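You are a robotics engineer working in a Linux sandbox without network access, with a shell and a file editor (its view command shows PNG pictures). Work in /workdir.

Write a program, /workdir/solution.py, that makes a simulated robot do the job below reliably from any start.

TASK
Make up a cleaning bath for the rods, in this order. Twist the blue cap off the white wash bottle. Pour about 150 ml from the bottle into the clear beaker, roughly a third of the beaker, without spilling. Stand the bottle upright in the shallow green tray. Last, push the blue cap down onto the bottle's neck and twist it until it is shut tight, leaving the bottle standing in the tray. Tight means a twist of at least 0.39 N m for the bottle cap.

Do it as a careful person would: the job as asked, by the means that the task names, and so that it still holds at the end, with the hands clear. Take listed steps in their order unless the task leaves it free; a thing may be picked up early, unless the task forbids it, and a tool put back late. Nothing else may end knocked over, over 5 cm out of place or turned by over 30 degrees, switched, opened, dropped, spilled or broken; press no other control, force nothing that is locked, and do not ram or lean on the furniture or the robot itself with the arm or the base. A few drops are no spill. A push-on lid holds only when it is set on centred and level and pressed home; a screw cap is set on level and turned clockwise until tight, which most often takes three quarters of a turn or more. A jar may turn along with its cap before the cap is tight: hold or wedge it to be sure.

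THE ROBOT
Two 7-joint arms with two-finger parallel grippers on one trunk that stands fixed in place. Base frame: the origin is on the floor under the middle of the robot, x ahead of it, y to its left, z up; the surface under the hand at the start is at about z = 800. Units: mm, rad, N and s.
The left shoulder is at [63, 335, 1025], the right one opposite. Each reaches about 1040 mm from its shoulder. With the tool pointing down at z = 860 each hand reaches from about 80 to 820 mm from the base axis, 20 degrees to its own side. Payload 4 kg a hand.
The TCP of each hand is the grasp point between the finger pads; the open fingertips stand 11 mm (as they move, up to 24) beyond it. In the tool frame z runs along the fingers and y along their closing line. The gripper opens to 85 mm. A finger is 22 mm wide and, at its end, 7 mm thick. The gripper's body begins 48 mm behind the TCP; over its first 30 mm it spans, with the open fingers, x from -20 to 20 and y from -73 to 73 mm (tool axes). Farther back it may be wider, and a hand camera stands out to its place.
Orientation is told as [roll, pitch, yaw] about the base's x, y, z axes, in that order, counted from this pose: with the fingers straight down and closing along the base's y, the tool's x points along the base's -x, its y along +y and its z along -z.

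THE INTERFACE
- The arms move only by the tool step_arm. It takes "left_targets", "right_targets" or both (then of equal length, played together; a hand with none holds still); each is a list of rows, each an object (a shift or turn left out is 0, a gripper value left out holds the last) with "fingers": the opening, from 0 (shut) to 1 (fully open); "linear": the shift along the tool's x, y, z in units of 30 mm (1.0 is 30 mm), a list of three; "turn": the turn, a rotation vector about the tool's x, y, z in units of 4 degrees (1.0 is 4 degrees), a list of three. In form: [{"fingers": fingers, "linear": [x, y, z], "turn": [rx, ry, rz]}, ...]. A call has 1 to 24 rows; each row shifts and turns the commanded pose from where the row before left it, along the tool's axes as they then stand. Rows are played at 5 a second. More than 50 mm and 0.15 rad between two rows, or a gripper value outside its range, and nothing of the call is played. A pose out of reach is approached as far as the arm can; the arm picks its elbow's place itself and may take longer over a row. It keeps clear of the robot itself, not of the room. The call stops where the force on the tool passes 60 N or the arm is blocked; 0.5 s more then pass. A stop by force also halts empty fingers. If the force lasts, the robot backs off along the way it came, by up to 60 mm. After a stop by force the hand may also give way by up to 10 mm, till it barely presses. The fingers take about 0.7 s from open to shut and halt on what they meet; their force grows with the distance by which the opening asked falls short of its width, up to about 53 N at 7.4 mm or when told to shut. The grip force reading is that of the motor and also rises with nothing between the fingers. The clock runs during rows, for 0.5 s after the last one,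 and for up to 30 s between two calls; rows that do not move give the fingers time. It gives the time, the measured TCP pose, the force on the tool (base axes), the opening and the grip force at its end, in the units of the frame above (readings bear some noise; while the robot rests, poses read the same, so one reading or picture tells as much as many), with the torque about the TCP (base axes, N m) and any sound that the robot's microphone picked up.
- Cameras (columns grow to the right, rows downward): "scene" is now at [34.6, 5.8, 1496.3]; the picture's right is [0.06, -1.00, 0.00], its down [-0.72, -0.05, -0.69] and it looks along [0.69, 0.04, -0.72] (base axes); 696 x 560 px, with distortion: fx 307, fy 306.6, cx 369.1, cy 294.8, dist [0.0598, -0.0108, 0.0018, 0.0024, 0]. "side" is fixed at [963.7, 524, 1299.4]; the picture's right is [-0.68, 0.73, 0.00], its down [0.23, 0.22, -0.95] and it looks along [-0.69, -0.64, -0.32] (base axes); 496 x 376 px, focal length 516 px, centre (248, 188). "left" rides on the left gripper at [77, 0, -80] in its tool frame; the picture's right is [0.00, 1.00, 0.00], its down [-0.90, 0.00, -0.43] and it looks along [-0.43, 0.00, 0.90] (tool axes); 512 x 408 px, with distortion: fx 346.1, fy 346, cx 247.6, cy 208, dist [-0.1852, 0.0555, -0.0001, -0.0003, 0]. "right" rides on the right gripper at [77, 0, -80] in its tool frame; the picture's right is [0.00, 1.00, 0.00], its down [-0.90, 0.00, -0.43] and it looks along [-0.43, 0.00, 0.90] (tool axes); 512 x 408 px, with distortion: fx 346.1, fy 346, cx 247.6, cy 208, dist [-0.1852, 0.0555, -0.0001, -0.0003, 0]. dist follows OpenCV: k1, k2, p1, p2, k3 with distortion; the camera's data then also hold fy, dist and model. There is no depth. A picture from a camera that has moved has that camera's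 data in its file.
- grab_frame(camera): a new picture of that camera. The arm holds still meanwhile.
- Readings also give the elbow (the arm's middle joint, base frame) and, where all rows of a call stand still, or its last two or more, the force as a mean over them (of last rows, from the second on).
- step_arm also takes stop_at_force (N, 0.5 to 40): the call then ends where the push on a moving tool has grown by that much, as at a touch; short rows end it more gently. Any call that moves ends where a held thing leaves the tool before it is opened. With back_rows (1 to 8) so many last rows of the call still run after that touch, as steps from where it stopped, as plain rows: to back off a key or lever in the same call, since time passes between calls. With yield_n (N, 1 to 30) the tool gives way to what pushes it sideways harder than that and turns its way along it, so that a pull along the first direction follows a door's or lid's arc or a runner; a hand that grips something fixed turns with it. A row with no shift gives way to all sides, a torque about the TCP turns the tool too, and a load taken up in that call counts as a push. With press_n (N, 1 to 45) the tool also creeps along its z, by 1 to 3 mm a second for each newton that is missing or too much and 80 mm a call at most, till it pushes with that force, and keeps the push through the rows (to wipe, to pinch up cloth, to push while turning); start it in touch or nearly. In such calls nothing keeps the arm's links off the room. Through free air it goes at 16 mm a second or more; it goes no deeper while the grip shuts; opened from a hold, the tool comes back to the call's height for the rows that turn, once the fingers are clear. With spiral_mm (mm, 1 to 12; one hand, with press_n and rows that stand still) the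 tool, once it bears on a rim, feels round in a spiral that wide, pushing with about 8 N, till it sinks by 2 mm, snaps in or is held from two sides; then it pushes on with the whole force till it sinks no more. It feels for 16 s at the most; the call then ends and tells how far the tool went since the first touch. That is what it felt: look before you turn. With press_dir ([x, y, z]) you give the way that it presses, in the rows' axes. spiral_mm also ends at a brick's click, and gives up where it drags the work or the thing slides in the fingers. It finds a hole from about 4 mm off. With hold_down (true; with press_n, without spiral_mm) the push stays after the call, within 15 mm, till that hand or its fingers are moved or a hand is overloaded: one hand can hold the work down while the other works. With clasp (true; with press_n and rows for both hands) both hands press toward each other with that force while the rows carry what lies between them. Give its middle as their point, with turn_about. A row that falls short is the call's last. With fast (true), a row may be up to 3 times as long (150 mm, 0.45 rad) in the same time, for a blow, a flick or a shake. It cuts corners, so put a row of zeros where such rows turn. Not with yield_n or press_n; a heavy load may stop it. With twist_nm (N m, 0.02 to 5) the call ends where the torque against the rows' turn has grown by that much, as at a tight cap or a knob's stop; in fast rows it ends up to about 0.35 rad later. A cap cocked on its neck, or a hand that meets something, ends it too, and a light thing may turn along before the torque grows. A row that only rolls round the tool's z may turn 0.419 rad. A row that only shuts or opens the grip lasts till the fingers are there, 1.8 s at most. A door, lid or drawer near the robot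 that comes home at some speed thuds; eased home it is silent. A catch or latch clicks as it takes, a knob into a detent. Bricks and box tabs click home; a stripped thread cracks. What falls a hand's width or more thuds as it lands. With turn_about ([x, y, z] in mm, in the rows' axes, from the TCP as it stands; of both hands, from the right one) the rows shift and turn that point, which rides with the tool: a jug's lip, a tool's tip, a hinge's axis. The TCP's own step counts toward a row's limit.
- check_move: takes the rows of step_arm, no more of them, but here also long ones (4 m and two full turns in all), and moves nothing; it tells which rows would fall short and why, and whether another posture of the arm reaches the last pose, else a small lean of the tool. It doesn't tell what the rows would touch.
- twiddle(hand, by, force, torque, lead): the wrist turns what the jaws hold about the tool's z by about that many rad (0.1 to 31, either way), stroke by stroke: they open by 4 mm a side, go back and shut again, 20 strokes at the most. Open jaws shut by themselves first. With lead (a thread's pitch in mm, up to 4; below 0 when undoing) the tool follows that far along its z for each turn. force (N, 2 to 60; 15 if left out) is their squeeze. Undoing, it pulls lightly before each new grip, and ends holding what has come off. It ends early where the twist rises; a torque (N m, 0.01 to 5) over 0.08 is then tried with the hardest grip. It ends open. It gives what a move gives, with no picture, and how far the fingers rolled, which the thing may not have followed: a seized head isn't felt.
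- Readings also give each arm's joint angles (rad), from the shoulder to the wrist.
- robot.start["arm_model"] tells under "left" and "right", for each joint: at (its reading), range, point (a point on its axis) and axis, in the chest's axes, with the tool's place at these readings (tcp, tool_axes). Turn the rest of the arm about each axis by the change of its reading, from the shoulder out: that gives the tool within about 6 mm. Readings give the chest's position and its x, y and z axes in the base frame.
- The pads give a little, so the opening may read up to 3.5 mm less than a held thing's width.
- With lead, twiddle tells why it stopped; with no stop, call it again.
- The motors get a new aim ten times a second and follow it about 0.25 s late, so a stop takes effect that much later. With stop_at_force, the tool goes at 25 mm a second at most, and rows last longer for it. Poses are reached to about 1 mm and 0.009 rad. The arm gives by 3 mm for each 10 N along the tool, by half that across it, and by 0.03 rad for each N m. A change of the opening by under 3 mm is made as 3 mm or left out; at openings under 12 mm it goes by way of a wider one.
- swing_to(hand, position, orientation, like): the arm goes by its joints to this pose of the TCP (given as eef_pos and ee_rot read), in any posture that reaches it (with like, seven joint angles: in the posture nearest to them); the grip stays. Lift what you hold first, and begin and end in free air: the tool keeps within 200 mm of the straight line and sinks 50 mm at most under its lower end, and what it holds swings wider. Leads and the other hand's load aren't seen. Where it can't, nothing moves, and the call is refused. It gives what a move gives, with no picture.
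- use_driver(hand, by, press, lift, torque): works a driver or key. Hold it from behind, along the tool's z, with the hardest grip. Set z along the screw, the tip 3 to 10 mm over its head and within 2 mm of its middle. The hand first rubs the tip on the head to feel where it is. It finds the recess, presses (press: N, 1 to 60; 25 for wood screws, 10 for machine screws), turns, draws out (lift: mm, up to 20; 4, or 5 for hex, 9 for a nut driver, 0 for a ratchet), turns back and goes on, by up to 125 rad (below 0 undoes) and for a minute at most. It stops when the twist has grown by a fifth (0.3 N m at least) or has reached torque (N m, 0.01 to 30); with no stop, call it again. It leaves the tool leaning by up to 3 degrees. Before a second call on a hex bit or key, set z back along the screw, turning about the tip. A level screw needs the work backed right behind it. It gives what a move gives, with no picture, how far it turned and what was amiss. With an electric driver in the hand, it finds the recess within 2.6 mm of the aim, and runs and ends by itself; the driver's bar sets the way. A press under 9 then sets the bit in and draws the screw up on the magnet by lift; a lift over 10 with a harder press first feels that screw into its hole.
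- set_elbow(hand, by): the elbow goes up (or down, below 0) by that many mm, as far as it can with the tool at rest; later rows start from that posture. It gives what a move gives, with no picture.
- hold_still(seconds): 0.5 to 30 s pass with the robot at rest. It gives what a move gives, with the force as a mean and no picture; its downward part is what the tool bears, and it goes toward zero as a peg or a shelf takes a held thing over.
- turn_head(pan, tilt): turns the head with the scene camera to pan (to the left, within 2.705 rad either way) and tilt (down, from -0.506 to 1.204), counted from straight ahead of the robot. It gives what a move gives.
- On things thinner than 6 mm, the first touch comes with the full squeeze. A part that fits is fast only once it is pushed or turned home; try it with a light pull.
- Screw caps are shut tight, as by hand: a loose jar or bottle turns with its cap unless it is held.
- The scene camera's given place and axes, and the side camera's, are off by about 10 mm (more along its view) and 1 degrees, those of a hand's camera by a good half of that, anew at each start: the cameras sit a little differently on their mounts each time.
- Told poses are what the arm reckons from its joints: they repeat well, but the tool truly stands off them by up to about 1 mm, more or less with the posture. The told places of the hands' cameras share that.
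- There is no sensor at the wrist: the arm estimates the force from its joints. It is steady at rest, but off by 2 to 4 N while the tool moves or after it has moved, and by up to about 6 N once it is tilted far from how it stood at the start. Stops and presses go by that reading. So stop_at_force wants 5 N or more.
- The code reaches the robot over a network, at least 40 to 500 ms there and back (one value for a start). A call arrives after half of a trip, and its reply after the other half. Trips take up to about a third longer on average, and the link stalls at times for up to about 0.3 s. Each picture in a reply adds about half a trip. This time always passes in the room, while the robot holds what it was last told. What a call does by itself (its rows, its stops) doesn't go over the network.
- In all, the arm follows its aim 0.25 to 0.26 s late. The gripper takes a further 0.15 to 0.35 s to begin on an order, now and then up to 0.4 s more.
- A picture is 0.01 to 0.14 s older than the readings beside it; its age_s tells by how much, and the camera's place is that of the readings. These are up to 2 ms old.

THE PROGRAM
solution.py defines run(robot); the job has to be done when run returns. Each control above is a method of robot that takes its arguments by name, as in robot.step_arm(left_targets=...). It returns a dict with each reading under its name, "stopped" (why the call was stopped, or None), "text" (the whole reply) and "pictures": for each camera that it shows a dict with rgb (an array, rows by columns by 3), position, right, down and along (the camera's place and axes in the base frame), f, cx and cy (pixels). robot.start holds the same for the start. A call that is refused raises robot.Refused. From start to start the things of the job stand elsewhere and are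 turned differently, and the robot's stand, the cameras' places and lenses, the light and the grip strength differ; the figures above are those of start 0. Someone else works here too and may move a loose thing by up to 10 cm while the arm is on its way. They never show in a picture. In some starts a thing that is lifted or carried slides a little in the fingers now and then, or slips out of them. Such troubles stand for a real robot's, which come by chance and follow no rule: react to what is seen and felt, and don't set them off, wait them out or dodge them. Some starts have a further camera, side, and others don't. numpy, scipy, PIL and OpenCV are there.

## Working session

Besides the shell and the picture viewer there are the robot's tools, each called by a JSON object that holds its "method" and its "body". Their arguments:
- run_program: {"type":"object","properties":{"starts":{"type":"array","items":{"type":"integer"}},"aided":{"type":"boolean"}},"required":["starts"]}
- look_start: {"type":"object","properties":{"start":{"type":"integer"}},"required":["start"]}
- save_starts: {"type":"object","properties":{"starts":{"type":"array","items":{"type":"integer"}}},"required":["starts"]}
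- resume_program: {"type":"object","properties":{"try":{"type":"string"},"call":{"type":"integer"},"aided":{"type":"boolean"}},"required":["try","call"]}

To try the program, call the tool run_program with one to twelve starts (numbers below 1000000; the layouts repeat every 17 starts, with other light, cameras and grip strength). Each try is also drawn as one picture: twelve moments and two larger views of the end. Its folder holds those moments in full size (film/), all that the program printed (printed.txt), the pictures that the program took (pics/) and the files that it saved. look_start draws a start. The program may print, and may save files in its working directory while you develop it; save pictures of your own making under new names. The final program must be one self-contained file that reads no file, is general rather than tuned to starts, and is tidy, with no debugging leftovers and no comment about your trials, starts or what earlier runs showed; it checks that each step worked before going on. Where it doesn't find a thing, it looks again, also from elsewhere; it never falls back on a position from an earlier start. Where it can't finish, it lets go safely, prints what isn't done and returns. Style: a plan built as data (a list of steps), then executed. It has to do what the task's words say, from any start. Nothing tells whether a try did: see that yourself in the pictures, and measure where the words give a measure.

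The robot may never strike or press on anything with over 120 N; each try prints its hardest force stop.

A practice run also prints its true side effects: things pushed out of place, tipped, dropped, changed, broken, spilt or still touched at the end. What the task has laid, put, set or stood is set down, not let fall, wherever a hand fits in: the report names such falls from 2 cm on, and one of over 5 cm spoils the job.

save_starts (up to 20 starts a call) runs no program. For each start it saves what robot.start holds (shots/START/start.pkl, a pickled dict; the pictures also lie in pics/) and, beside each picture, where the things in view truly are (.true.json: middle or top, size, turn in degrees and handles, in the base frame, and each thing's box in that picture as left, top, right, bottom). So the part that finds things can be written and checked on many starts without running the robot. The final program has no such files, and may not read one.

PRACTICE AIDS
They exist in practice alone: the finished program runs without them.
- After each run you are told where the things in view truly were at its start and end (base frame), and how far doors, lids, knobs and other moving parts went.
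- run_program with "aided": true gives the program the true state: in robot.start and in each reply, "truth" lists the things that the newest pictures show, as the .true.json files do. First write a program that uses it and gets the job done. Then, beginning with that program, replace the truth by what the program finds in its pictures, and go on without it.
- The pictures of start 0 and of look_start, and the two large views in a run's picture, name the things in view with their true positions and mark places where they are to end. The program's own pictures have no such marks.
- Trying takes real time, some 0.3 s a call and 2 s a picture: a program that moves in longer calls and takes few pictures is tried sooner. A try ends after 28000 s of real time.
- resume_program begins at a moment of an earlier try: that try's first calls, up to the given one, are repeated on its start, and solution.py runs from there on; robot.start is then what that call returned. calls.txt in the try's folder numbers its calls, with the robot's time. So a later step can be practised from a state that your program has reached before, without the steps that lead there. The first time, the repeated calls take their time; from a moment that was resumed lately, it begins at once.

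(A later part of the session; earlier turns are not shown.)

```bash
cd /workdir/dev && ls && cat build.sh && cat p0_head.py p1_geom.py
```

```text
build.sh
cam.py
devhook.py
e1.py
e2.py
e3.py
e4.py
e5.py
e6.py
e7.py
e8.py
exp_base.py
kin.py
mont.py
mounts.pkl
off.py
p0_head.py
p1_geom.py
p2_view.py
p3_find.py
p4_plan.py
p5_hand.py
p6_job.py
t1.py
t10.py
t11.py
t12.py
t13.py
t14.py
t15.py
t16.py
t2.py
t3.py
t4.py
t5.py
t6.py
t7.py
t8.py
t9.py
u.py
#!/bin/bash
cd /workdir/dev; cat p[0-9]_*.py "$@" > ../solution.py; python3 -m pyflakes ../solution.py 2>/dev/null; python3 -c "import ast;ast.parse(open('/workdir/solution.py').read())"; wc -l ../solution.py
"""Makes up the cleaning bath: cap off, 150 ml into the beaker, bottle into the tray, cap on tight.

One hand, the holder, takes the bottle from the side and pours by rolling its wrist. The other, the
capper, works the cap from above and, with the cap in its fingers, watches the level in the beaker.

Lengths are in mm and angles in rad, in the base frame unless said otherwise. A pose is (x, y, z,
yaw, dip, roll): the fingers point toward yaw and dip below level, and are rolled about themselves;
with no roll the hand's camera hangs beneath or behind them.
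"""
import copy
import itertools
import math

import cv2
import numpy as np
from scipy import ndimage
from scipy.optimize import least_squares
from scipy.spatial.distance import cdist
from scipy.spatial.transform import Rotation

DEG = math.pi / 180
UP = np.array([0.0, 0.0, 1.0])
TOOL_DOWN = np.diag([-1.0, 1.0, -1.0])
SIDE = {"left": 1, "right": -1}
BENCH = 800.0
WORKPLACE = (560.0, 0.0), (350, 520)  # middle and half size of what the arms can work on
CELL, FLAT_H, CLUTTER_H = 10, 24, 160

# The things of the job.
WANTED_ML, TIGHT_NM = 150.0, 0.6
BOTTLE_R, BOTTLE_H = 37.0, 188.0
BOTTLE_PROFILE = np.array([(0, 16.5), (14, 16.5), (16, 19), (20, 18.5), (52, 37), (188, 37)])  # from the mouth
MOUTH_R, NECK_R, COLLAR_DROP = 14.0, 16.5, 16.0
CAP_R, CAP_H, CAP_TOP, THREAD_PITCH = 19.0, 16.0, 191.0, 4.0
BEAKER_R, BEAKER_H, BORE_R, BEAKER_FLOOR = 39.0, 110.0, 36.0, 4.0
TRAY_SIZE, TRAY_H, TRAY_FLOOR = (138.0, 115.0), 16.0, 9.0

# How the hands take them.
GRIP_H, GRIP_PAST, GRIP_DIP, STAND_OFF = 95.0, 2.0, 25 * DEG, 75.0
CAP_SINK = 4.0  # how far the cap's top lies beyond the TCP
CARRY = 35.0

# The hand in the tool frame: its camera, and balls (x, y, z, radius) that cover it, the fingers' first.
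EYE, EYE_TILT = np.array([77.0, 0.0, -80.0]), 25.5 * DEG
HAND = np.array([(0, side * y, z, r) for y, z, r in ((46, 3, 12), (48, -20, 14), (56, -50, 18), (52, -78, 20))
                 for side in (-1, 1)]
                + [(83, 0, -88, 19), (55, 0, -108, 18), (-46, 0, -100, 22), (0, 0, -80, 38), (0, 0, -120, 44),
                   (58, 28, -158, 23), (58, -28, -158, 23), (0, 0, -165, 48), (0, 0, -215, 48),
                   (0, 0, -262, 48), (0, 0, -309, 54)], float)


class Setback(Exception):
    """A step did not work out; it may be tried again."""


# ---------------------------------------------------------------- geometry

def unit(v):
    v = np.asarray(v, float)
    return v / np.sqrt(np.einsum("...i,...i", v, v) + 1e-18)[..., None]


def rot(vector):
    return Rotation.from_rotvec(np.asarray(vector, float)).as_matrix()


def rotvec(R):
    return Rotation.from_matrix(R).as_rotvec()


def heading(yaw):
    return np.stack([np.cos(yaw), np.sin(yaw), 0 * yaw], -1)


def gap(a, b):
    """Distance in the plane of the bench."""
    return np.linalg.norm((a - b)[..., :2], axis=-1)


def pose_at(place, yaw, dip, roll=0.0):
    return np.stack(np.broadcast_arrays(*np.moveaxis(place, -1, 0), yaw, dip, roll), -1)


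def frame(pose):
    """The tool's axes, as columns."""
    angles = np.reshape(pose[..., 3:], (-1, 3)) + [0, math.pi / 2, 0]
    return Rotation.from_euler("ZYZ", angles).as_matrix().reshape(*pose.shape[:-1], 3, 3)


def shifted(pose, by):
    return pose + np.concatenate([by, 0 * by], -1)


def backed(pose, distance):
    return shifted(pose, -distance * frame(pose)[..., 2])


def raised(pose, z):
    """The pose, brought up to z if it is lower."""
    return shifted(pose, UP * np.maximum(z - pose[..., 2], 0)[..., None])


def between(stops, step, turn):
    """The poses along straight lines through stops, at most step and turn apart, without the first."""
    poses = []
    for a, b in itertools.pairwise(stops):
        way = b - a
        count = math.ceil(max(np.linalg.norm(way[..., :3], axis=-1).max() / step,
                              np.abs(way[..., 3:]).sum(-1).max() / turn))
        poses += [a + way * (k + 1) / count for k in range(count)]
    return poses


def bottle_balls(foot):
    return np.array([(*foot + UP * h, r) for h, r in ((15, 40), (45, 40), (75, 40), (105, 40), (135, 40), (175, 25))])


def grip_pose(foot, yaw):
    """The holder's pose round an upright bottle."""
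    return pose_at(foot + UP * GRIP_H + GRIP_PAST * heading(yaw), yaw, GRIP_DIP)


# The held bottle in the holder's tool frame: its axis, its mouth, and balls that cover it.
HELD_AXIS = np.array([-math.cos(GRIP_DIP), 0, -math.sin(GRIP_DIP)])
HELD_MOUTH = (BOTTLE_H - GRIP_H) * HELD_AXIS + GRIP_PAST * np.cross(HELD_AXIS, [0, 1, 0])
HELD = np.array([(*HELD_MOUTH - s * HELD_AXIS, r) for s, r in ((8, 17), (58, 37), (90, 37), (120, 37), (151, 37))]
                + [(*HELD_MOUTH - 180 * HELD_AXIS + rot(HELD_AXIS * k * math.pi / 4) @ [0, 30, 0], 9) for k in range(8)])


def pour_pose(beaker, yaw, sense, tilt, mouth=HELD_MOUTH):
    """The holder's pose that has the bottle tilted toward the beaker, its lip as low over it as is safe.

    sense is the way the wrist rolls, and mouth is where the bottle's mouth lies in the tool frame."""
    tilt = max(tilt, 1e-3)
    roll = math.acos((math.cos(tilt) - HELD_AXIS[2] ** 2) / HELD_AXIS[0] ** 2)
    pose = pose_at(beaker, yaw, GRIP_DIP, sense * roll)
    axes = frame(pose)
    toward = unit(axes @ HELD_AXIS * [1, 1, 0])
    short = np.interp(tilt, [0, 55 * DEG], [100, 10])
    along = np.linspace(0, BOTTLE_H, 95)
    bulge = np.interp(along, *BOTTLE_PROFILE.T) - NECK_R
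    behind = along * math.sin(tilt) - bulge * math.cos(tilt)
    below = along * math.cos(tilt) + bulge * math.sin(tilt)
    over_rim = BEAKER_H + 12 + below[short + behind < BEAKER_R + 10].max(initial=0)
    lip = UP * max(over_rim, CARRY + below.max()) - short * toward
    return shifted(pose, lip + NECK_R * (UP * math.sin(tilt) - toward * math.cos(tilt)) - axes @ mouth)


def look_pose(target, yaw, slope, distance):
    """The pose whose camera looks down at target by slope, with target clear of the fingers."""
    pose = pose_at(target, yaw, slope + EYE_TILT - 13 * DEG)
    sight = heading(yaw) * np.cos(slope)[..., None] - UP * np.sin(slope)[..., None]
    return shifted(pose, -sight * distance[..., None] - frame(pose) @ EYE)


class Arm:
    """Kinematics of one arm, for many postures at a time."""

    def __init__(self, model, chest):
        self.at = np.array(model["at"])
        self.low, self.high = np.array(model["range"]).T
        self.points = np.array(model["point"]) + chest
        self.axes = unit(model["axis"])
        self.skews = np.cross(np.eye(3), self.axes[:, None])
        self.tcp = np.array(model["tcp"]) + chest
        self.tool = Rotation.from_matrix(np.array(model["tool_axes"]).T).as_matrix()

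    def forward(self, q):
        """The TCPs, tool axes, joint places and joint axes of postures q."""
        R, shift = np.tile(np.eye(3), (len(q), 1, 1)), np.zeros((len(q), 3))
        points, axes = np.empty((2, len(q), 7, 3))
        for i, K in enumerate(self.skews):
            points[:, i], axes[:, i] = R @ self.points[i] + shift, R @ self.axes[i]
            angle = (q[:, i] - self.at[i])[:, None, None]
            R = R @ (np.eye(3) + np.sin(angle) * K + (1 - np.cos(angle)) * (K @ K))
            shift = points[:, i] - R @ self.points[i]
        return R @ self.tcp + shift, R @ self.tool, points, axes

    def inverse(self, poses, q, rounds):
        """Postures near q that reach the poses, and by how much each falls short."""
        wanted = frame(poses)
        for left in range(rounds, -1, -1):
            tcp, tool, points, axes = self.forward(q)
            error = np.c_[(poses[:, :3] - tcp) / 300, rotvec(wanted @ tool.transpose(0, 2, 1))]
            if left == 0:
                return q, 300 * np.linalg.norm(error, axis=1)
            Jt = np.concatenate([np.cross(axes, tcp[:, None] - points) / 300, axes], 2)
            damped = Jt.transpose(0, 2, 1) @ Jt + 1e-3 * np.eye(6)
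            step = (Jt @ np.linalg.solve(damped, error[..., None]))[..., 0]
            step /= np.maximum(1, 2 * np.abs(step).max(1, keepdims=True))
            q = np.clip(q + step, self.low, self.high)

    def strain(self, q):
        """What postures cost for being near a joint's end, a stretched elbow or a straight wrist."""
        spare = np.minimum(np.minimum(q - self.low, self.high - q).min(1), q[:, 3] - 0.3)
        cost = 3 * np.maximum(1 - spare / 0.4, 0) ** 2 + np.maximum(1 - np.abs(q[:, 5]) / 0.3, 0) ** 2
        return np.where(spare > 0.02, cost, np.inf)

    def balls(self, q, load=HELD[:0]):
        """Balls that cover the load, the hand and the arm in postures q."""
        tcp, tool, points, _ = self.forward(q)
        carried = np.r_[load, HAND]
        shares = np.array([0.2, 0.4, 0.6, 0.8, 1.0])[:, None]
        links = [points[:, None, a] + shares * (points[:, None, b] - points[:, None, a]) for a, b in ((5, 3), (3, 1))]
        centres = np.concatenate([tcp[:, None] + carried[:, :3] @ tool.transpose(0, 2, 1), *links], 1)
        return np.dstack([centres, np.tile(np.r_[carried[:, 3], [52] * 10], (len(q), 1))])
```

```bash
cd /workdir/dev && cat p4_plan.py p5_hand.py
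```

```text
# ---------------------------------------------------------------- planning

YAWS = np.arange(-45, 361, 15) * DEG  # for the left hand; the right one's are mirrored
TRUNK = np.array([(0, 0, z, 110) for z in range(800, 1600, 100)], float)
ELBOW_UP = np.array([[0.4, 0.3, 0.0, 1.5, 0.0, 1.4, 1.5]])


class Room:
    """What stands on the bench: the clutter as a field of distances, and the things of the job."""

    def __init__(self, heights, bottle, beaker, tray):
        self.bottle, self.beaker, self.tray = bottle, beaker, tray
        self.grid = level_grid(*WORKPLACE, CELL, BENCH)
        heights = np.where(gap(self.grid, bottle) < BOTTLE_R + 15, BENCH, heights)
        self.bare = heights == BENCH
        above = BENCH + 4 * np.arange(75) > heights[..., None]
        self.field = ndimage.distance_transform_edt(above, sampling=(CELL, CELL, 4))

    def cells(self, points):
        return np.moveaxis((points - self.grid[0, 0]) / (CELL, CELL, 4), -1, 0)

    def crowding(self, balls, bottle, others):
        """What it costs to have balls so near the clutter, the beaker, a standing bottle and other balls."""
        centres, radii = balls[..., :3], balls[..., 3]
        clutter = ndimage.map_coordinates(self.field, self.cells(centres), order=1, mode="nearest") - radii
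        others = np.r_[TRUNK, others]
        solid = (cdist(centres.reshape(-1, 3), others[:, :3]) - others[:, 3]).min(1).reshape(radii.shape) - 15
        for foot, radius, height in ((self.beaker, BEAKER_R, BEAKER_H), (bottle, BOTTLE_R, CAP_TOP)):
            if foot is not None:
                aside, above = gap(centres, foot) - radius, centres[..., 2] - foot[2] - height
                solid = np.minimum(solid, np.hypot(np.maximum(aside, 0), np.maximum(above, 0)))
        clutter, solid = clutter.min(-1), (solid - radii).min(-1)
        cost = 3 * np.maximum(1 - clutter / 20, 0) ** 2 + 4 * np.maximum(1 - solid / 30, 0) ** 2
        return np.where((clutter > -20) & (solid > 0), cost, np.inf)

    def is_bare(self, points):
        return ndimage.map_coordinates(self.bare, self.cells(points)[:2], order=0)

    def free_spots(self):
        """Places on the bare bench where the bottle may be stood for a while, the nearest first."""
        roomy = CELL * ndimage.distance_transform_edt(np.pad(self.bare, 1))[1:-1, 1:-1] > BOTTLE_R + 25
        roomy &= (gap(self.grid, self.beaker) > 140) & (gap(self.grid, self.tray) > 140) & (self.grid[..., 0] > 380)
        spots = self.grid[::3, ::3][roomy[::3, ::3]]
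        return spots[np.argsort(gap(spots, self.bottle))]


class Routes:
    """Candidate routes of one hand: their named legs, their cost, and the pose and posture they end in."""

    def __init__(self, hand, room):
        self.arm, self.side, self.room = hand.arm, hand.side, room
        self.pose, self.q, self.cost, self.legs = hand.pose[None], hand.q[None], np.zeros(1), {}
        self.swept, self.ends = [], {}

    def pick(self, index):
        picked = copy.copy(self)
        picked.pose, picked.q, picked.cost = self.pose[index], self.q[index], self.cost[index]
        picked.legs = {name: stops[index] for name, stops in self.legs.items()}
        picked.swept = [q[index] for q in self.swept]
        return picked

    def branch(self, *choices):
        """Every route with every combination of choices, and what each of these has chosen."""
        index, *chosen = np.indices([len(self.cost), *map(len, choices)]).reshape(len(choices) + 1, -1)
        return self.pick(index), *(np.array(choice)[i] for choice, i in zip(choices, chosen))

    def follow(self, name, stops, bottle=None, others=HELD[:0], load=HELD[:0]):
        """Adds a leg through stops, at the cost of its length and of its worst moment."""
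        stops = np.stack(np.broadcast_arrays(self.pose, *stops), 1)
        way = np.diff(stops, axis=1)
        length = np.linalg.norm(way[..., :3], axis=2).sum(1) / 1500 + np.abs(way[..., 3:]).sum((1, 2)) / 15
        self.q, worst, alive = self.q.copy(), np.zeros(len(length)), np.flatnonzero(np.isfinite(self.cost))
        for poses in between(stops.transpose(1, 0, 2), 45, 0.3):
            if len(alive):
                q, short = self.arm.inverse(poses[alive], self.q[alive], 2)
                cost = self.arm.strain(q) + self.room.crowding(self.arm.balls(q, load), bottle, others)
                self.q[alive], worst[alive] = q, np.maximum(worst[alive], np.where(short < 3, cost, np.inf))
                alive = alive[np.isfinite(worst[alive])]
            self.swept = self.swept + [self.q.copy()]
        self.ends = {**self.ends, name: len(self.swept)}
        self.pose, self.cost, self.legs = stops[:, -1], self.cost + worst + length, {**self.legs, name: stops[:, 1:]}
        return self

    def balls(self, load=HELD[:0], until=None):
        """Balls that cover the arm along the first route, up to the end of a leg."""
        return self.arm.balls(np.array(self.swept)[:self.ends.get(until)][::-2, 0], load).reshape(-1, 4)

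    def best(self, count):
        """The cheapest of the possible routes, one for each end pose."""
        order = np.argsort(self.cost)[:np.isfinite(self.cost).sum()]
        if not len(order):
            raise Setback("no clear way was found for the arm")
        return self.pick(order[np.sort(np.unique(self.pose[order].round(2), axis=0, return_index=True)[1])[:count]])

    def fly(self, name, goals, heights, **obstacles):
        """Adds a leg of the free hand to goals (a pose for each route), at one of several heights."""
        routes, cruise = self.branch(heights)
        goals = np.repeat(goals, len(routes.cost) // len(goals), 0)
        return routes.follow(name, [raised(routes.pose, cruise), raised(goals, cruise), goals], **obstacles)

    def carry(self, name, goals, others=HELD[:0]):
        """Adds a leg that takes the bottle to above goals: low if it can, round or over what is in the way."""
        routes, (lift, bend) = (value.T if k else value for k, value in enumerate(self.branch(
            [(CARRY, 0), (CARRY, 110), (CARRY, -110), (CARRY + 35, 0), (BEAKER_H + 30, 0)])))
        goals = np.repeat(goals, len(routes.cost) // len(goals), 0)
        start, end = (raised(pose, BENCH + GRIP_H + lift) for pose in (routes.pose, goals))
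        middle = shifted((start + end) / 2, bend[:, None] * unit(np.cross(UP, (end - start)[:, :3])))
        routes.cost = routes.cost + (lift - CARRY) / 40
        routes.follow(name + " up", [start], others=others)
        return routes.follow(name, [middle, end, raised(goals, BENCH + GRIP_H + CARRY)], others=others, load=HELD)


def over_cap(hand, feet):
    """For bottles at feet: what it costs the hand to work their caps, and the balls of its arm there."""
    cost, q = np.zeros(len(feet)), np.repeat(ELBOW_UP, len(feet), 0)
    for height in (CAP_TOP + 65, CAP_TOP):
        q, short = hand.arm.inverse(pose_at(feet + UP * height, hand.side * math.pi / 2, math.pi / 2), q, 15)
        cost = np.maximum(cost, np.where(short < 2, hand.arm.strain(q), np.inf))
    return cost, hand.arm.balls(q)[:, 13:]


def plan_take(routes, others):
    """To the standing bottle, from any side."""
    routes, yaw = routes.branch(routes.side * YAWS)
    bottle = routes.room.bottle
    routes = routes.fly("reach", backed(grip_pose(bottle, yaw), STAND_OFF), [1075, 1140],
                        bottle=bottle, others=others).best(30)
    return routes.follow("grip", [backed(routes.pose, -STAND_OFF)], others=others).best(8)


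def plan_shift(routes, spots, others):
    """With the bottle to one of spots."""
    routes, spot, turn = routes.branch(spots, np.array([-60, -30, 0, 30, 60]) * DEG)
    routes = routes.carry("shift", grip_pose(spot, routes.pose[:, 3] + turn), others).best(30)
    return routes.follow("stand", [shifted(routes.pose, -CARRY * UP)], others=others)


def plan_pour(routes):
    """With the bottle to the beaker's side, through the whole tilt and upright again."""
    routes, yaw, sense = routes.branch(routes.side * YAWS, [-1, 1])
    keep = np.abs(yaw - routes.pose[:, 3]) < 125 * DEG
    routes, yaw, sense = routes.pick(keep), yaw[keep], sense[keep]
    routes = routes.carry("to beaker", pour_pose(routes.room.beaker, yaw, sense, 0)).best(60)
    tilts = np.array([20, 40, 55, 70, 85, 100, 70, 55, 30, 0]) * DEG
    arc = [pour_pose(routes.room.beaker, routes.pose[:, 3], np.sign(routes.pose[:, 5]), tilt) for tilt in tilts]
    return routes.follow("pour", arc, load=HELD).best(8)


def plan_tray(routes, others):
    """With the bottle into the tray, and the empty hand away from it."""
    routes, turn = routes.branch(np.arange(-120, 121, 15) * DEG)
    tray = routes.room.tray
    routes = routes.carry("to tray", grip_pose(tray, routes.pose[:, 3] + turn)).best(40)
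    down = grip_pose(tray, routes.pose[:, 3])
    routes.follow("into tray", [down], others=others)
    away = backed(down, STAND_OFF)
    return routes.follow("away", [away, shifted(away, 120 * UP)]).best(1)


def plan_above(routes, place, yaws, others):
    """To a pose with the fingers straight down at place."""
    routes, yaw = routes.branch(yaws)
    return routes.fly("reach", pose_at(place, yaw, math.pi / 2), [0, 1100, 1150], others=others)


def plan_look(routes, target, slopes, distances, others, swept, shunned=()):
    """To a pose that looks at target and keeps clear of swept, with bare bench behind target if that can be had."""
    routes, yaw, slope, distance = routes.branch(routes.side * YAWS, slopes, distances)
    goals = look_pose(target, yaw, slope, distance)
    eyes = goals[:, :3] + frame(goals) @ EYE
    sight = target + np.linspace(0.15, 0.9, 8)[:, None, None] * (eyes - target)
    blocked = (cdist(sight.reshape(-1, 3), swept[:, :3]) < swept[:, 3] + 25).any(1).reshape(8, -1).mean(0)
    behind = [target + far * heading(yaw + aside) for far in (60, 85, 110, 135) for aside in (-0.25, 0, 0.25)]
    routes.cost = 8 * blocked + 2 * (1 - routes.room.is_bare(np.array(behind)).mean(0))
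    for old in shunned:
        routes.cost = routes.cost + 5 * (np.cos(yaw - old) > 0.8)
    routes = routes.fly("reach", goals, [1090, 1160], bottle=routes.room.bottle, others=others).best(60)
    routes.cost = routes.cost + routes.room.crowding(routes.arm.balls(routes.q), None, swept)
    return routes.best(1)


# ---------------------------------------------------------------- the hands

class Hand:
    """One arm: its last readings, the pose it was told, and its moves."""

    def __init__(self, robot, name):
        self.robot, self.name, self.side = robot, name, SIDE[name]
        self.arm = Arm(robot.start["arm_model"][name], np.array(robot.start["chest position"]))
        self.read(robot.start)
        self.pose, self.aim = None, None

    def read(self, reply):
        self.tcp = np.array(reply[self.name + "_eef_pos"])
        self.axes = Rotation.from_euler("xyz", reply[self.name + "_ee_rot"]).as_matrix() @ TOOL_DOWN
        self.q = np.array(reply[self.name + "_joint angles"])
        self.opening = reply[self.name + "_opening"]
        return reply["stopped"] if "stopped" in reply else None

    def balls(self):
        return self.arm.balls(self.q[None])[0]

    def take_stock(self, near):
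        """After a call that left the hand somewhere else than told: goes on from where it is."""
        twist = rotvec(self.axes @ frame(near).T)[2]
        self.pose, self.aim = pose_at(self.tcp, near[3] + twist, near[4], near[5]), (self.tcp, self.axes)

    def swing(self, pose):
        q, _ = self.arm.inverse(pose[None], ELBOW_UP, 25)
        self.read(self.robot.swing_to(
            hand=self.name, position=pose[:3].tolist(), like=q[0].tolist(),
            orientation=Rotation.from_matrix(frame(pose) @ TOOL_DOWN).as_euler("xyz").tolist()))
        self.pose, self.aim = pose, (pose[:3], frame(pose))

    def rows(self, rows, **options):
        return self.read(self.robot.step_arm(**{self.name + "_targets": rows}, **options))

    def move(self, stops, step=40, turn=0.13, **options):
        """Goes along straight lines through stops. Returns why it was stopped, or None."""
        poses = between([self.pose, *stops], step, turn)
        if np.abs(self.aim[1] - frame(self.pose)).max() > 0.005:
            poses.insert(0, self.pose)
        for start in range(0, len(poses), 24):
            part, rows = np.array(poses[start:start + 24]), []
            for place, axes in zip(part[:, :3], frame(part)):
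                rows.append({"linear": (self.aim[1].T @ (place - self.aim[0]) / 30).tolist(),
                             "turn": (rotvec(self.aim[1].T @ axes) / (4 * DEG)).tolist()})
                self.aim = place, axes
            stopped = self.rows(rows, **options)
            off = np.linalg.norm(part[:, :3] - self.tcp, axis=1) + 200 * np.linalg.norm(frame(part) - self.axes, axis=(1, 2))
            self.pose = part[-1]
            if stopped or off[-1] > 20:
                self.take_stock(part[off.argmin()])
                return stopped or "the arm fell short of its aim"
        return None

    def go(self, stops, step=40, turn=0.13):
        stopped = self.move(stops, step, turn)
        if stopped:
            raise Setback(f"the {self.name} arm was stopped: {stopped}")

    def settle(self, pose):
        """Goes to pose and takes out what the arm is then still off by."""
        self.go([pose], 20)
        if np.linalg.norm(self.tcp - pose[:3]) > 0.7:
            self.aim = self.tcp, self.aim[1]
            self.pose = pose_at(self.tcp, *pose[3:])
            self.go([pose])

    def lower(self, depth):
        """Goes down until it meets something, by depth at the most. Tells whether it did."""
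        return self.move([shifted(self.pose, -depth * UP)], 4, stop_at_force=6) is not None

    def fingers(self, opening):
        self.rows([{"fingers": opening}, {}, {}])

    def work(self, call):
        """Runs a call in which the hand turns about its fingers and finds its own height."""
        before = self.q[6]
        stopped = call()
        self.take_stock(pose_at(self.tcp, self.pose[3] - self.side * (self.q[6] - before), *self.pose[4:]))
        return stopped or ""

    def twiddle(self, **options):
        return self.work(lambda: self.read(self.robot.twiddle(hand=self.name, **options)))

    def press(self, rows, **options):
        return self.work(lambda: self.rows(rows, **options))

    def holds(self, radius):
        return -6 < self.opening - 2 * radius < 3
```

```bash
cd /workdir/dev && cat p6_job.py devhook.py t16.py
```

```text
# ---------------------------------------------------------------- the job

SURVEY = np.array([(427, 167, 1163, -66, 68, -75), (403, 158, 1119, -93, 45, -177),
                   (580, 286, 1114, -52, 53, -156), (456, 328, 1110, 190, 98, 0)]) * [1, 1, 1, DEG, DEG, DEG]
NEARBY = (150, 150)  # half size of the area searched for a thing that may have been moved


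class Job:
    """What the robot knows and holds, and the steps of the job."""

    def __init__(self, robot):
        self.robot = robot
        self.hands = [Hand(robot, name) for name in SIDE]
        self.holder = self.capper = self.room = None
        self.mounts = {camera: np.zeros(6) for camera in (*SIDE, "scene")}
        self.surveys = 0
        self.holding, self.capped, self.poured = False, True, False
        self.empty_view = None

    # Looking.

    def snap(self, camera):
        return View(camera, self.robot.grab_frame(camera=camera)["pictures"][camera]).correct(self.mounts[camera])

    def snap_past_arms(self, camera):
        return self.snap(camera).hide(np.concatenate([hand.balls() for hand in self.hands]))

    def find(self, thing, views, area):
        """Where the bottle, the beaker or the tray shows in views, or None."""
        if thing == "tray":
            place, quality = find_tray(views, area)
        elif thing == "beaker":
            place, quality = find_standing(views, BEAKER, BENCH, area, 5)
        else:
            place, quality = find_standing(views, CAPPED if self.capped else UNCAPPED,
                                           BENCH if self.room is None else self.room.bottle[2], area, 7)
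        note("find", thing, place, quality)
        return place if quality > 0.4 else None

    def survey(self):
        """Looks the bench over with all cameras, from other places each time."""
        self.robot.turn_head(pan=0.0, tilt=0.85)
        views, aside = [], self.surveys * np.array([-20, 30 * (-1) ** self.surveys, 20])
        self.surveys += 1
        for pose in shifted(SURVEY, aside):
            for hand in self.hands:
                hand.swing(pose * [1, hand.side, 1, hand.side, 1, hand.side])
            views += [self.snap_past_arms(hand.name) for hand in self.hands]
        views.append(self.snap_past_arms("scene"))
        self.mounts = calibrate(views)
        views = [view.correct(self.mounts[view.camera]) for view in views]
        places = {}
        for thing in ("bottle", "beaker", "tray"):
            places[thing] = self.find(thing, views, WORKPLACE)
            if places[thing] is None:
                raise Setback(f"the {thing} was not found")
            views = [view.hide(bottle_balls(places["bottle"])) for view in views]
        self.room = Room(clutter_heights(views), **places)

    def watch(self, target, slopes, distances, swept, shunned=()):
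        """Brings the capper's camera to look at target, out of the way of the balls swept."""
        present = self.holder.balls()
        route = plan_look(Routes(self.capper, self.room), target, np.array(slopes) * DEG, distances,
                          present, np.r_[present, swept], shunned)
        note("watch", route.pose[0], route.cost)
        self.capper.go(route.legs["reach"][0])

    def recheck(self, *things):
        """Finds things again, if need be from other sides. Tells whether one of them has been moved."""
        moved = False
        for thing in things:
            old, shunned = getattr(self.room, thing), []
            while True:
                views = [self.snap_past_arms(camera) for camera in (self.capper.name, "scene")]
                if thing != "bottle":
                    views = [view.hide(bottle_balls(self.room.bottle)) for view in views]
                place = self.find(thing, views, (old, NEARBY))
                if place is not None:
                    break
                if len(shunned) == 3:
                    raise Setback(f"the {thing} was not found again")
                shunned.append(self.capper.pose[3])
                self.watch(old + 50 * UP, [50, 65], [400], HELD[:0], shunned)
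            setattr(self.room, thing, place)
            moved |= gap(place, old) > 10
        return moved

    # The holder.

    def plan(self, holder, capper):
        """The holder's best route through all that is left to do with the bottle."""
        room, routes, waiting = self.room, Routes(holder, self.room), capper.balls()
        (here, _), (_, capping) = over_cap(capper, np.array([room.bottle, room.tray]))
        routes.cost += over_cap(capper, room.tray[None])[0]
        if not self.holding:
            routes = plan_take(routes, waiting)
        if self.capped and here > 0.3:
            spots = room.free_spots()
            routes = plan_shift(routes, spots[over_cap(capper, spots)[0] < 0.05][:16:2], waiting).best(8)
        if not self.poured:
            routes = plan_pour(routes)
        if not self.in_tray():
            routes = plan_tray(routes, capping)
        routes = routes.best(1)
        note("plan", holder.name, routes.cost, {k: v[0, -1].round(1).tolist() for k, v in routes.legs.items()})
        return routes

    def share_out(self):
        """Decides which hand holds the bottle and which works the cap."""
        options = []
        for holder, capper in (self.hands, self.hands[::-1]):
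            try:
                route = self.plan(holder, capper)
                options.append((route.cost[0] + ("shift" in route.legs), holder.name, holder, capper))
            except Setback:
                continue
        if not options:
            raise Setback("neither hand has a clear way to do the job")
        *_, self.holder, self.capper = min(options)

    def in_tray(self):
        return self.poured and self.room.bottle[2] > BENCH + 4

    def bottle_ahead(self, spread):
        """Where the holder's camera sees the bottle just ahead of it, or None."""
        view, foot = self.snap(self.holder.name), self.room.bottle

        def score(places, width):
            return match([view], LOWER_BODY, np.c_[places, np.full(len(places), foot[2])], UP, width)

        place, quality = refine(score, foot[:2], [spread, spread], 1.5 * spread)
        note("ahead", place, quality)
        return np.r_[place, foot[2]] if quality > 0.4 and gap(place, foot[:2]) < 3 * spread else None

    def take_bottle(self):
        """Makes sure that the holder has the bottle, looking again at each stage of the way."""
        holder, room = self.holder, self.room
        while not self.holding:
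            route = self.plan(holder, self.capper)
            self.watch((room.bottle + room.beaker) / 2 + 50 * UP, [50, 65], [450], route.balls(until="grip"))
            *flight, ready = route.legs["reach"][0]
            holder.go(flight)
            if self.recheck("bottle", "beaker"):
                continue
            holder.go([ready])
            for distance in (STAND_OFF / 2, 0):
                seen = self.bottle_ahead(6)
                if seen is None:
                    raise Setback("the bottle is not where it was")
                room.bottle = seen
                aligned = backed(grip_pose(seen, ready[3]), distance)
                holder.go([backed(aligned, STAND_OFF / 2), aligned], 12)
            self.close_on_bottle()

    def close_on_bottle(self):
        self.holder.fingers(0)
        if not self.holder.holds(BOTTLE_R):
            raise Setback("the fingers did not close on the bottle")
        self.holding = True

    def bear(self, stops, step=15, turn=0.07):
        """Moves the held bottle, and notices if it is lost on the way."""
        stopped = self.holder.move(stops, step, turn)
        foot = self.holder.pose[:3] - GRIP_PAST * heading(self.holder.pose[3])
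        self.room.bottle = np.r_[foot[:2], self.room.bottle[2]]
        if stopped and "left the tool" in stopped or not self.holder.holds(BOTTLE_R):
            self.holding = False
            raise Setback("the bottle slipped out of the fingers")
        if stopped:
            raise Setback(f"the arm with the bottle was stopped: {stopped}")

    def stand_bottle(self, z):
        """Sets the bottle down on level z, lets it come upright, and takes it again."""
        holder = self.holder
        self.bear([shifted(holder.pose, UP * (z + GRIP_H + 18 - holder.pose[2]))])
        if not holder.lower(26):
            raise Setback("the bottle did not come to stand")
        holder.fingers(1)
        self.holding, self.room.bottle[2] = False, z
        seen = self.bottle_ahead(4)
        if seen is None:
            raise Setback("the bottle is not where it was stood")
        self.room.bottle = seen
        holder.go([grip_pose(seen, holder.pose[3])], 8)
        self.close_on_bottle()

    def back_off(self):
        """Opens the holder's fingers and takes them away from the bottle."""
        holder = self.holder
        self.holding = False
        holder.fingers(1)
        if holder.pose[2] < 1070:
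            ahead = (self.room.bottle - holder.pose[:3]) @ heading(holder.pose[3])
            away = backed(holder.pose, np.clip(STAND_OFF - ahead, 0, STAND_OFF))
            holder.go([away], 12)
            holder.go([raised(away, 1075)], 25)

    def fetch(self):
        """Takes the bottle and, if the capper can't reach its cap, stands it on a free spot nearer by."""
        self.take_bottle()
        legs = self.plan(self.holder, self.capper).legs
        if "shift" in legs:
            self.bear([*legs["shift up"][0], *legs["shift"][0]])
            self.stand_bottle(BENCH)

    # The cap.

    def hover(self, place, yaws):
        route = plan_above(Routes(self.capper, self.room), place, yaws, self.holder.balls()[13:]).best(1)
        self.capper.go(route.legs["reach"][0])

    def see_top(self, model, guess, what):
        place, quality = find_top(self.snap(self.capper.name), model, guess, [4, 4, 3])
        note("top", what, place, quality)
        if quality < 0.45:
            raise Setback(f"the {what} does not show where it should")
        return place

    def uncap(self):
        self.fetch()
        capper, top = self.capper, self.room.bottle + CAP_TOP * UP
        self.hover(top + 65 * UP, capper.side * np.arange(90, 271, 30) * DEG)
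        capper.fingers(0.7)
        top = self.see_top(CAP, top, "cap")
        capper.settle(pose_at(top + 25 * UP, capper.pose[3], math.pi / 2))
        top = self.see_top(CAP, top, "cap")
        capper.settle(pose_at(top + CAP_SINK * UP, capper.pose[3], math.pi / 2))
        for _ in range(3):
            if "come off" in capper.twiddle(by=-12.0, force=50, lead=-THREAD_PITCH + 0.5):
                break
        else:
            raise Setback("the cap did not come off")
        self.capped = False
        capper.go([shifted(capper.pose, 55 * UP)], 12)
        self.see_top(MOUTH, top - (CAP_TOP - BOTTLE_H) * UP, "open mouth")
        if not capper.holds(CAP_R):
            raise Setback("the cap slipped out of the fingers")

    # The pour.

    def pour(self):
        self.take_bottle()
        holder, room = self.holder, self.room
        moved = True
        while moved:
            route = self.plan(holder, self.capper)
            self.watch(room.beaker + 65 * UP, [26, 34], [310], route.balls(HELD, until="pour"))
            moved = self.recheck("beaker")
        self.bear([*route.legs["to beaker up"][0], *route.legs["to beaker"][0]])
        yaw, sense = holder.pose[3], np.sign(route.legs["pour"][0, 0, 5])

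        def tip(*tilts, step=10):
            self.bear([pour_pose(room.beaker, yaw, sense, tilt * DEG) for tilt in tilts], step, 0.06)

        empty = self.snap(self.capper.name)
        beaker, quality = find_standing([empty], BEAKER, BENCH, (room.beaker, (10, 10)))
        note("beaker", beaker, quality)
        tip(0, 20, 40, 55)
        tilt, ml = 60.0, 0.0
        while ml < WANTED_ML - 5 and tilt < 105:
            tip(tilt)
            self.robot.hold_still(seconds=1.5)
            level, quality = liquid_level(self.snap(self.capper.name), empty, beaker)
            ml = math.pi * BORE_R ** 2 * (level - BEAKER_FLOOR) / 1000 if quality > 0.35 else ml
            note("pour", tilt, level, quality, ml)
            tilt += np.clip((WANTED_ML - ml) / 35, 0.3, 2.0)
        tip(55, 40, 20, 0)
        self.poured = True
        level, quality = liquid_level(self.snap(self.capper.name), empty, beaker)
        note("poured", level, quality, math.pi * BORE_R ** 2 * (level - BEAKER_FLOOR) / 1000)

    def stand_in_tray(self):
        self.take_bottle()
        moved = True
        while moved:
            route = self.plan(self.holder, self.capper)
            self.watch(self.room.tray, [55, 70], [420], route.balls(HELD))
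            moved = self.recheck("tray")
        self.bear([*route.legs["to tray up"][0], *route.legs["to tray"][0]])
        self.stand_bottle(BENCH + TRAY_FLOOR)

    def recap(self):
        self.take_bottle()
        capper, mouth = self.capper, self.room.bottle + BOTTLE_H * UP
        self.hover(mouth + 70 * UP, (capper.side * 150 + np.arange(45, 151, 15)) * DEG)
        mouth = self.see_top(MOUTH, mouth, "open mouth")
        top, lean, quality = find_held_cap(self.snap(capper.name), capper.tcp, capper.axes)
        note("held cap", top, lean, quality)
        pose = pose_at(mouth + 40 * UP, capper.pose[3], math.pi / 2 + lean)
        capper.settle(shifted(pose, -frame(pose) @ top))
        if not capper.lower(42):
            raise Setback("the cap did not meet the neck")
        note("touch", (capper.tcp + capper.axes @ top - mouth))
        capper.press([{}] * 5, press_n=12)
        for _ in range(2):
            stopped = capper.press([{"turn": [0, 0, 3]}] * 12, press_n=12, twist_nm=TIGHT_NM)
            note("turned", stopped, capper.pose, (capper.tcp + capper.axes @ top - mouth))
            if stopped:
                break
        stopped = capper.twiddle(by=8.0, force=30, torque=TIGHT_NM, lead=THREAD_PITCH - 1)
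        note("twiddled", stopped, capper.pose, (capper.tcp + capper.axes @ top - mouth))
        self.capped = True
        capper.fingers(0.7)
        capper.go([shifted(capper.pose, 60 * UP)], 15)
        self.see_top(CAP, mouth + 3 * UP, "cap")

    def finish(self):
        self.back_off()
        self.watch(self.room.bottle + 90 * UP, [50, 65], [420], HELD[:0])
        self.recheck("bottle", "tray")

    def recover(self):
        if self.holder and not self.holding:
            self.back_off()
            self.recheck("bottle")


PLAN = [
    ("look the bench over", Job.survey),
    ("share out the work between the hands", Job.share_out),
    ("twist the cap off the bottle", Job.uncap),
    ("pour 150 ml into the beaker", Job.pour),
    ("stand the bottle in the tray", Job.stand_in_tray),
    ("screw the cap on tight", Job.recap),
    ("take the hands clear", Job.finish),
]


def run(robot):
    job = Job(robot)
    for name, step in PLAN:
        for attempt in range(4):
            try:
                if attempt:
                    job.recover()
                step(job)
                break
            except Setback as setback:
                print(f"{name}: {setback}")
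        else:
            print("not done:", name)
            return
    print("done")


# ======== dev hook (not part of the final program)
import json as _json, builtins as _b, time as _time, traceback as _tb
np.set_printoptions(precision=2, suppress=True, linewidth=220)
_LOG = open('log.txt', 'w')
def log(*a): _b.print(*a, file=_LOG, flush=True)
def note(*a): log('   NOTE', *[round(x, 2) if isinstance(x, float) else np.round(x, 2) if isinstance(x, np.ndarray) else x for x in a])
def print(*a): _b.print(*a); log('PRINT', *a)
class _Proxy:
    def __init__(self, robot):
        self._r = robot; self.start = robot.start; self.Refused = robot.Refused; self.n = 0; self.truth = {}; self.pics = 0
        self._note(robot.start)
        import pickle; pickle.dump({k: v for k, v in robot.start.items() if k != 'pictures'}, open('start.pkl', 'wb'))
    def _note(self, r):
        for t in r.get('truth') or []:
            if 'centre' in t: self.truth[t['name']] = t
    def __getattr__(self, name):
        def f(**kw):
            self.n += 1
            try: r = getattr(self._r, name)(**kw)
            except self._r.Refused as e:
                log(self.n, name, 'REFUSED', e); raise
            self._note(r)
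            opts = {k: (len(v) if k.endswith('targets') else np.round(v, 2).tolist() if isinstance(v, list) else v) for k, v in kw.items()}
            if name == 'grab_frame':
                self.pics += 1
                T = {t['name'].split()[-1]: (t['centre'], t['tilt']) for t in r.get('truth') or [] if 'centre' in t and t['name'] in ('tool wash bottle', 'bottle cap', 'cleaning beaker', 'green rod tray')}
                log(self.n, 'PIC', self.pics, kw['camera'], _json.dumps(T))
            elif name == 'check_move': log(self.n, name, r['text'][:160].replace('\n', ' | '))
            else:
                hs = [h for h in SIDE if h + '_targets' in kw or kw.get('hand') == h]
                log(self.n, name, r['time_s'], opts, ('STOP ' + r['stopped'][:90]) if r['stopped'] else '', r.get('sound', ''), r.get('fingers rolled', ''),
                    *[f"\n      {h[0]} {r[h+'_eef_pos']} {r[h+'_ee_rot']} F{r[h+'_contact_force']} Tz{r[h+'_torque'][2]} o{r[h+'_opening']} g{r[h+'_finger_force']} q{np.round(r[h+'_joint angles'], 2).tolist()}" for h in hs])
                for l in r['text'].split('\n'):
                    if not l.startswith(('left_', 'right_', 'chest', 'head', 'time_s', 'left joints', 'right joints', 'stopped', 'strokes', 'fingers rolled')): log('      >>', l[:200])
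            return r
        return f
_run = run
def run(robot):
    global PROXY
    PROXY = _Proxy(robot); t = _time.process_time()
    try: _run(PROXY)
    except Exception:
        log(_tb.format_exc()); raise
    finally: log('cpu', _time.process_time() - t)
exec(open('/workdir/dev/t14.py').read().split("if __name__")[0].replace("class Setback(Exception): pass",""))
hs=hands(); room=room_of(5); h,c=hs['left'],hs['right']
r=plan_take(Routes(h,room),c.arm.balls(c.q[None])[0]); r=plan_pour(r).best(1)
t=time.time(); l=plan_look(Routes(c,room),room.beaker+65*UP,np.array([26,34])*DEG,[310],h.arm.balls(h.q[None])[0],r.balls(HELD,until='pour')); print(l.pose,l.cost,r.pose,time.time()-t)
l=plan_above(Routes(c,room),room.bottle+256*UP,-np.arange(90,271,30)*DEG,HELD[:0]).best(1); print(l.pose,l.cost)
P=l.pose[0]; print(frame(pose_at(P[:3],0.,math.pi/2+0.1))@[math.sin(.1),0,-math.cos(.1)])
print(frame(grip_pose(np.zeros(3),0.))@HELD_MOUTH+grip_pose(np.zeros(3),0.)[:3])
```

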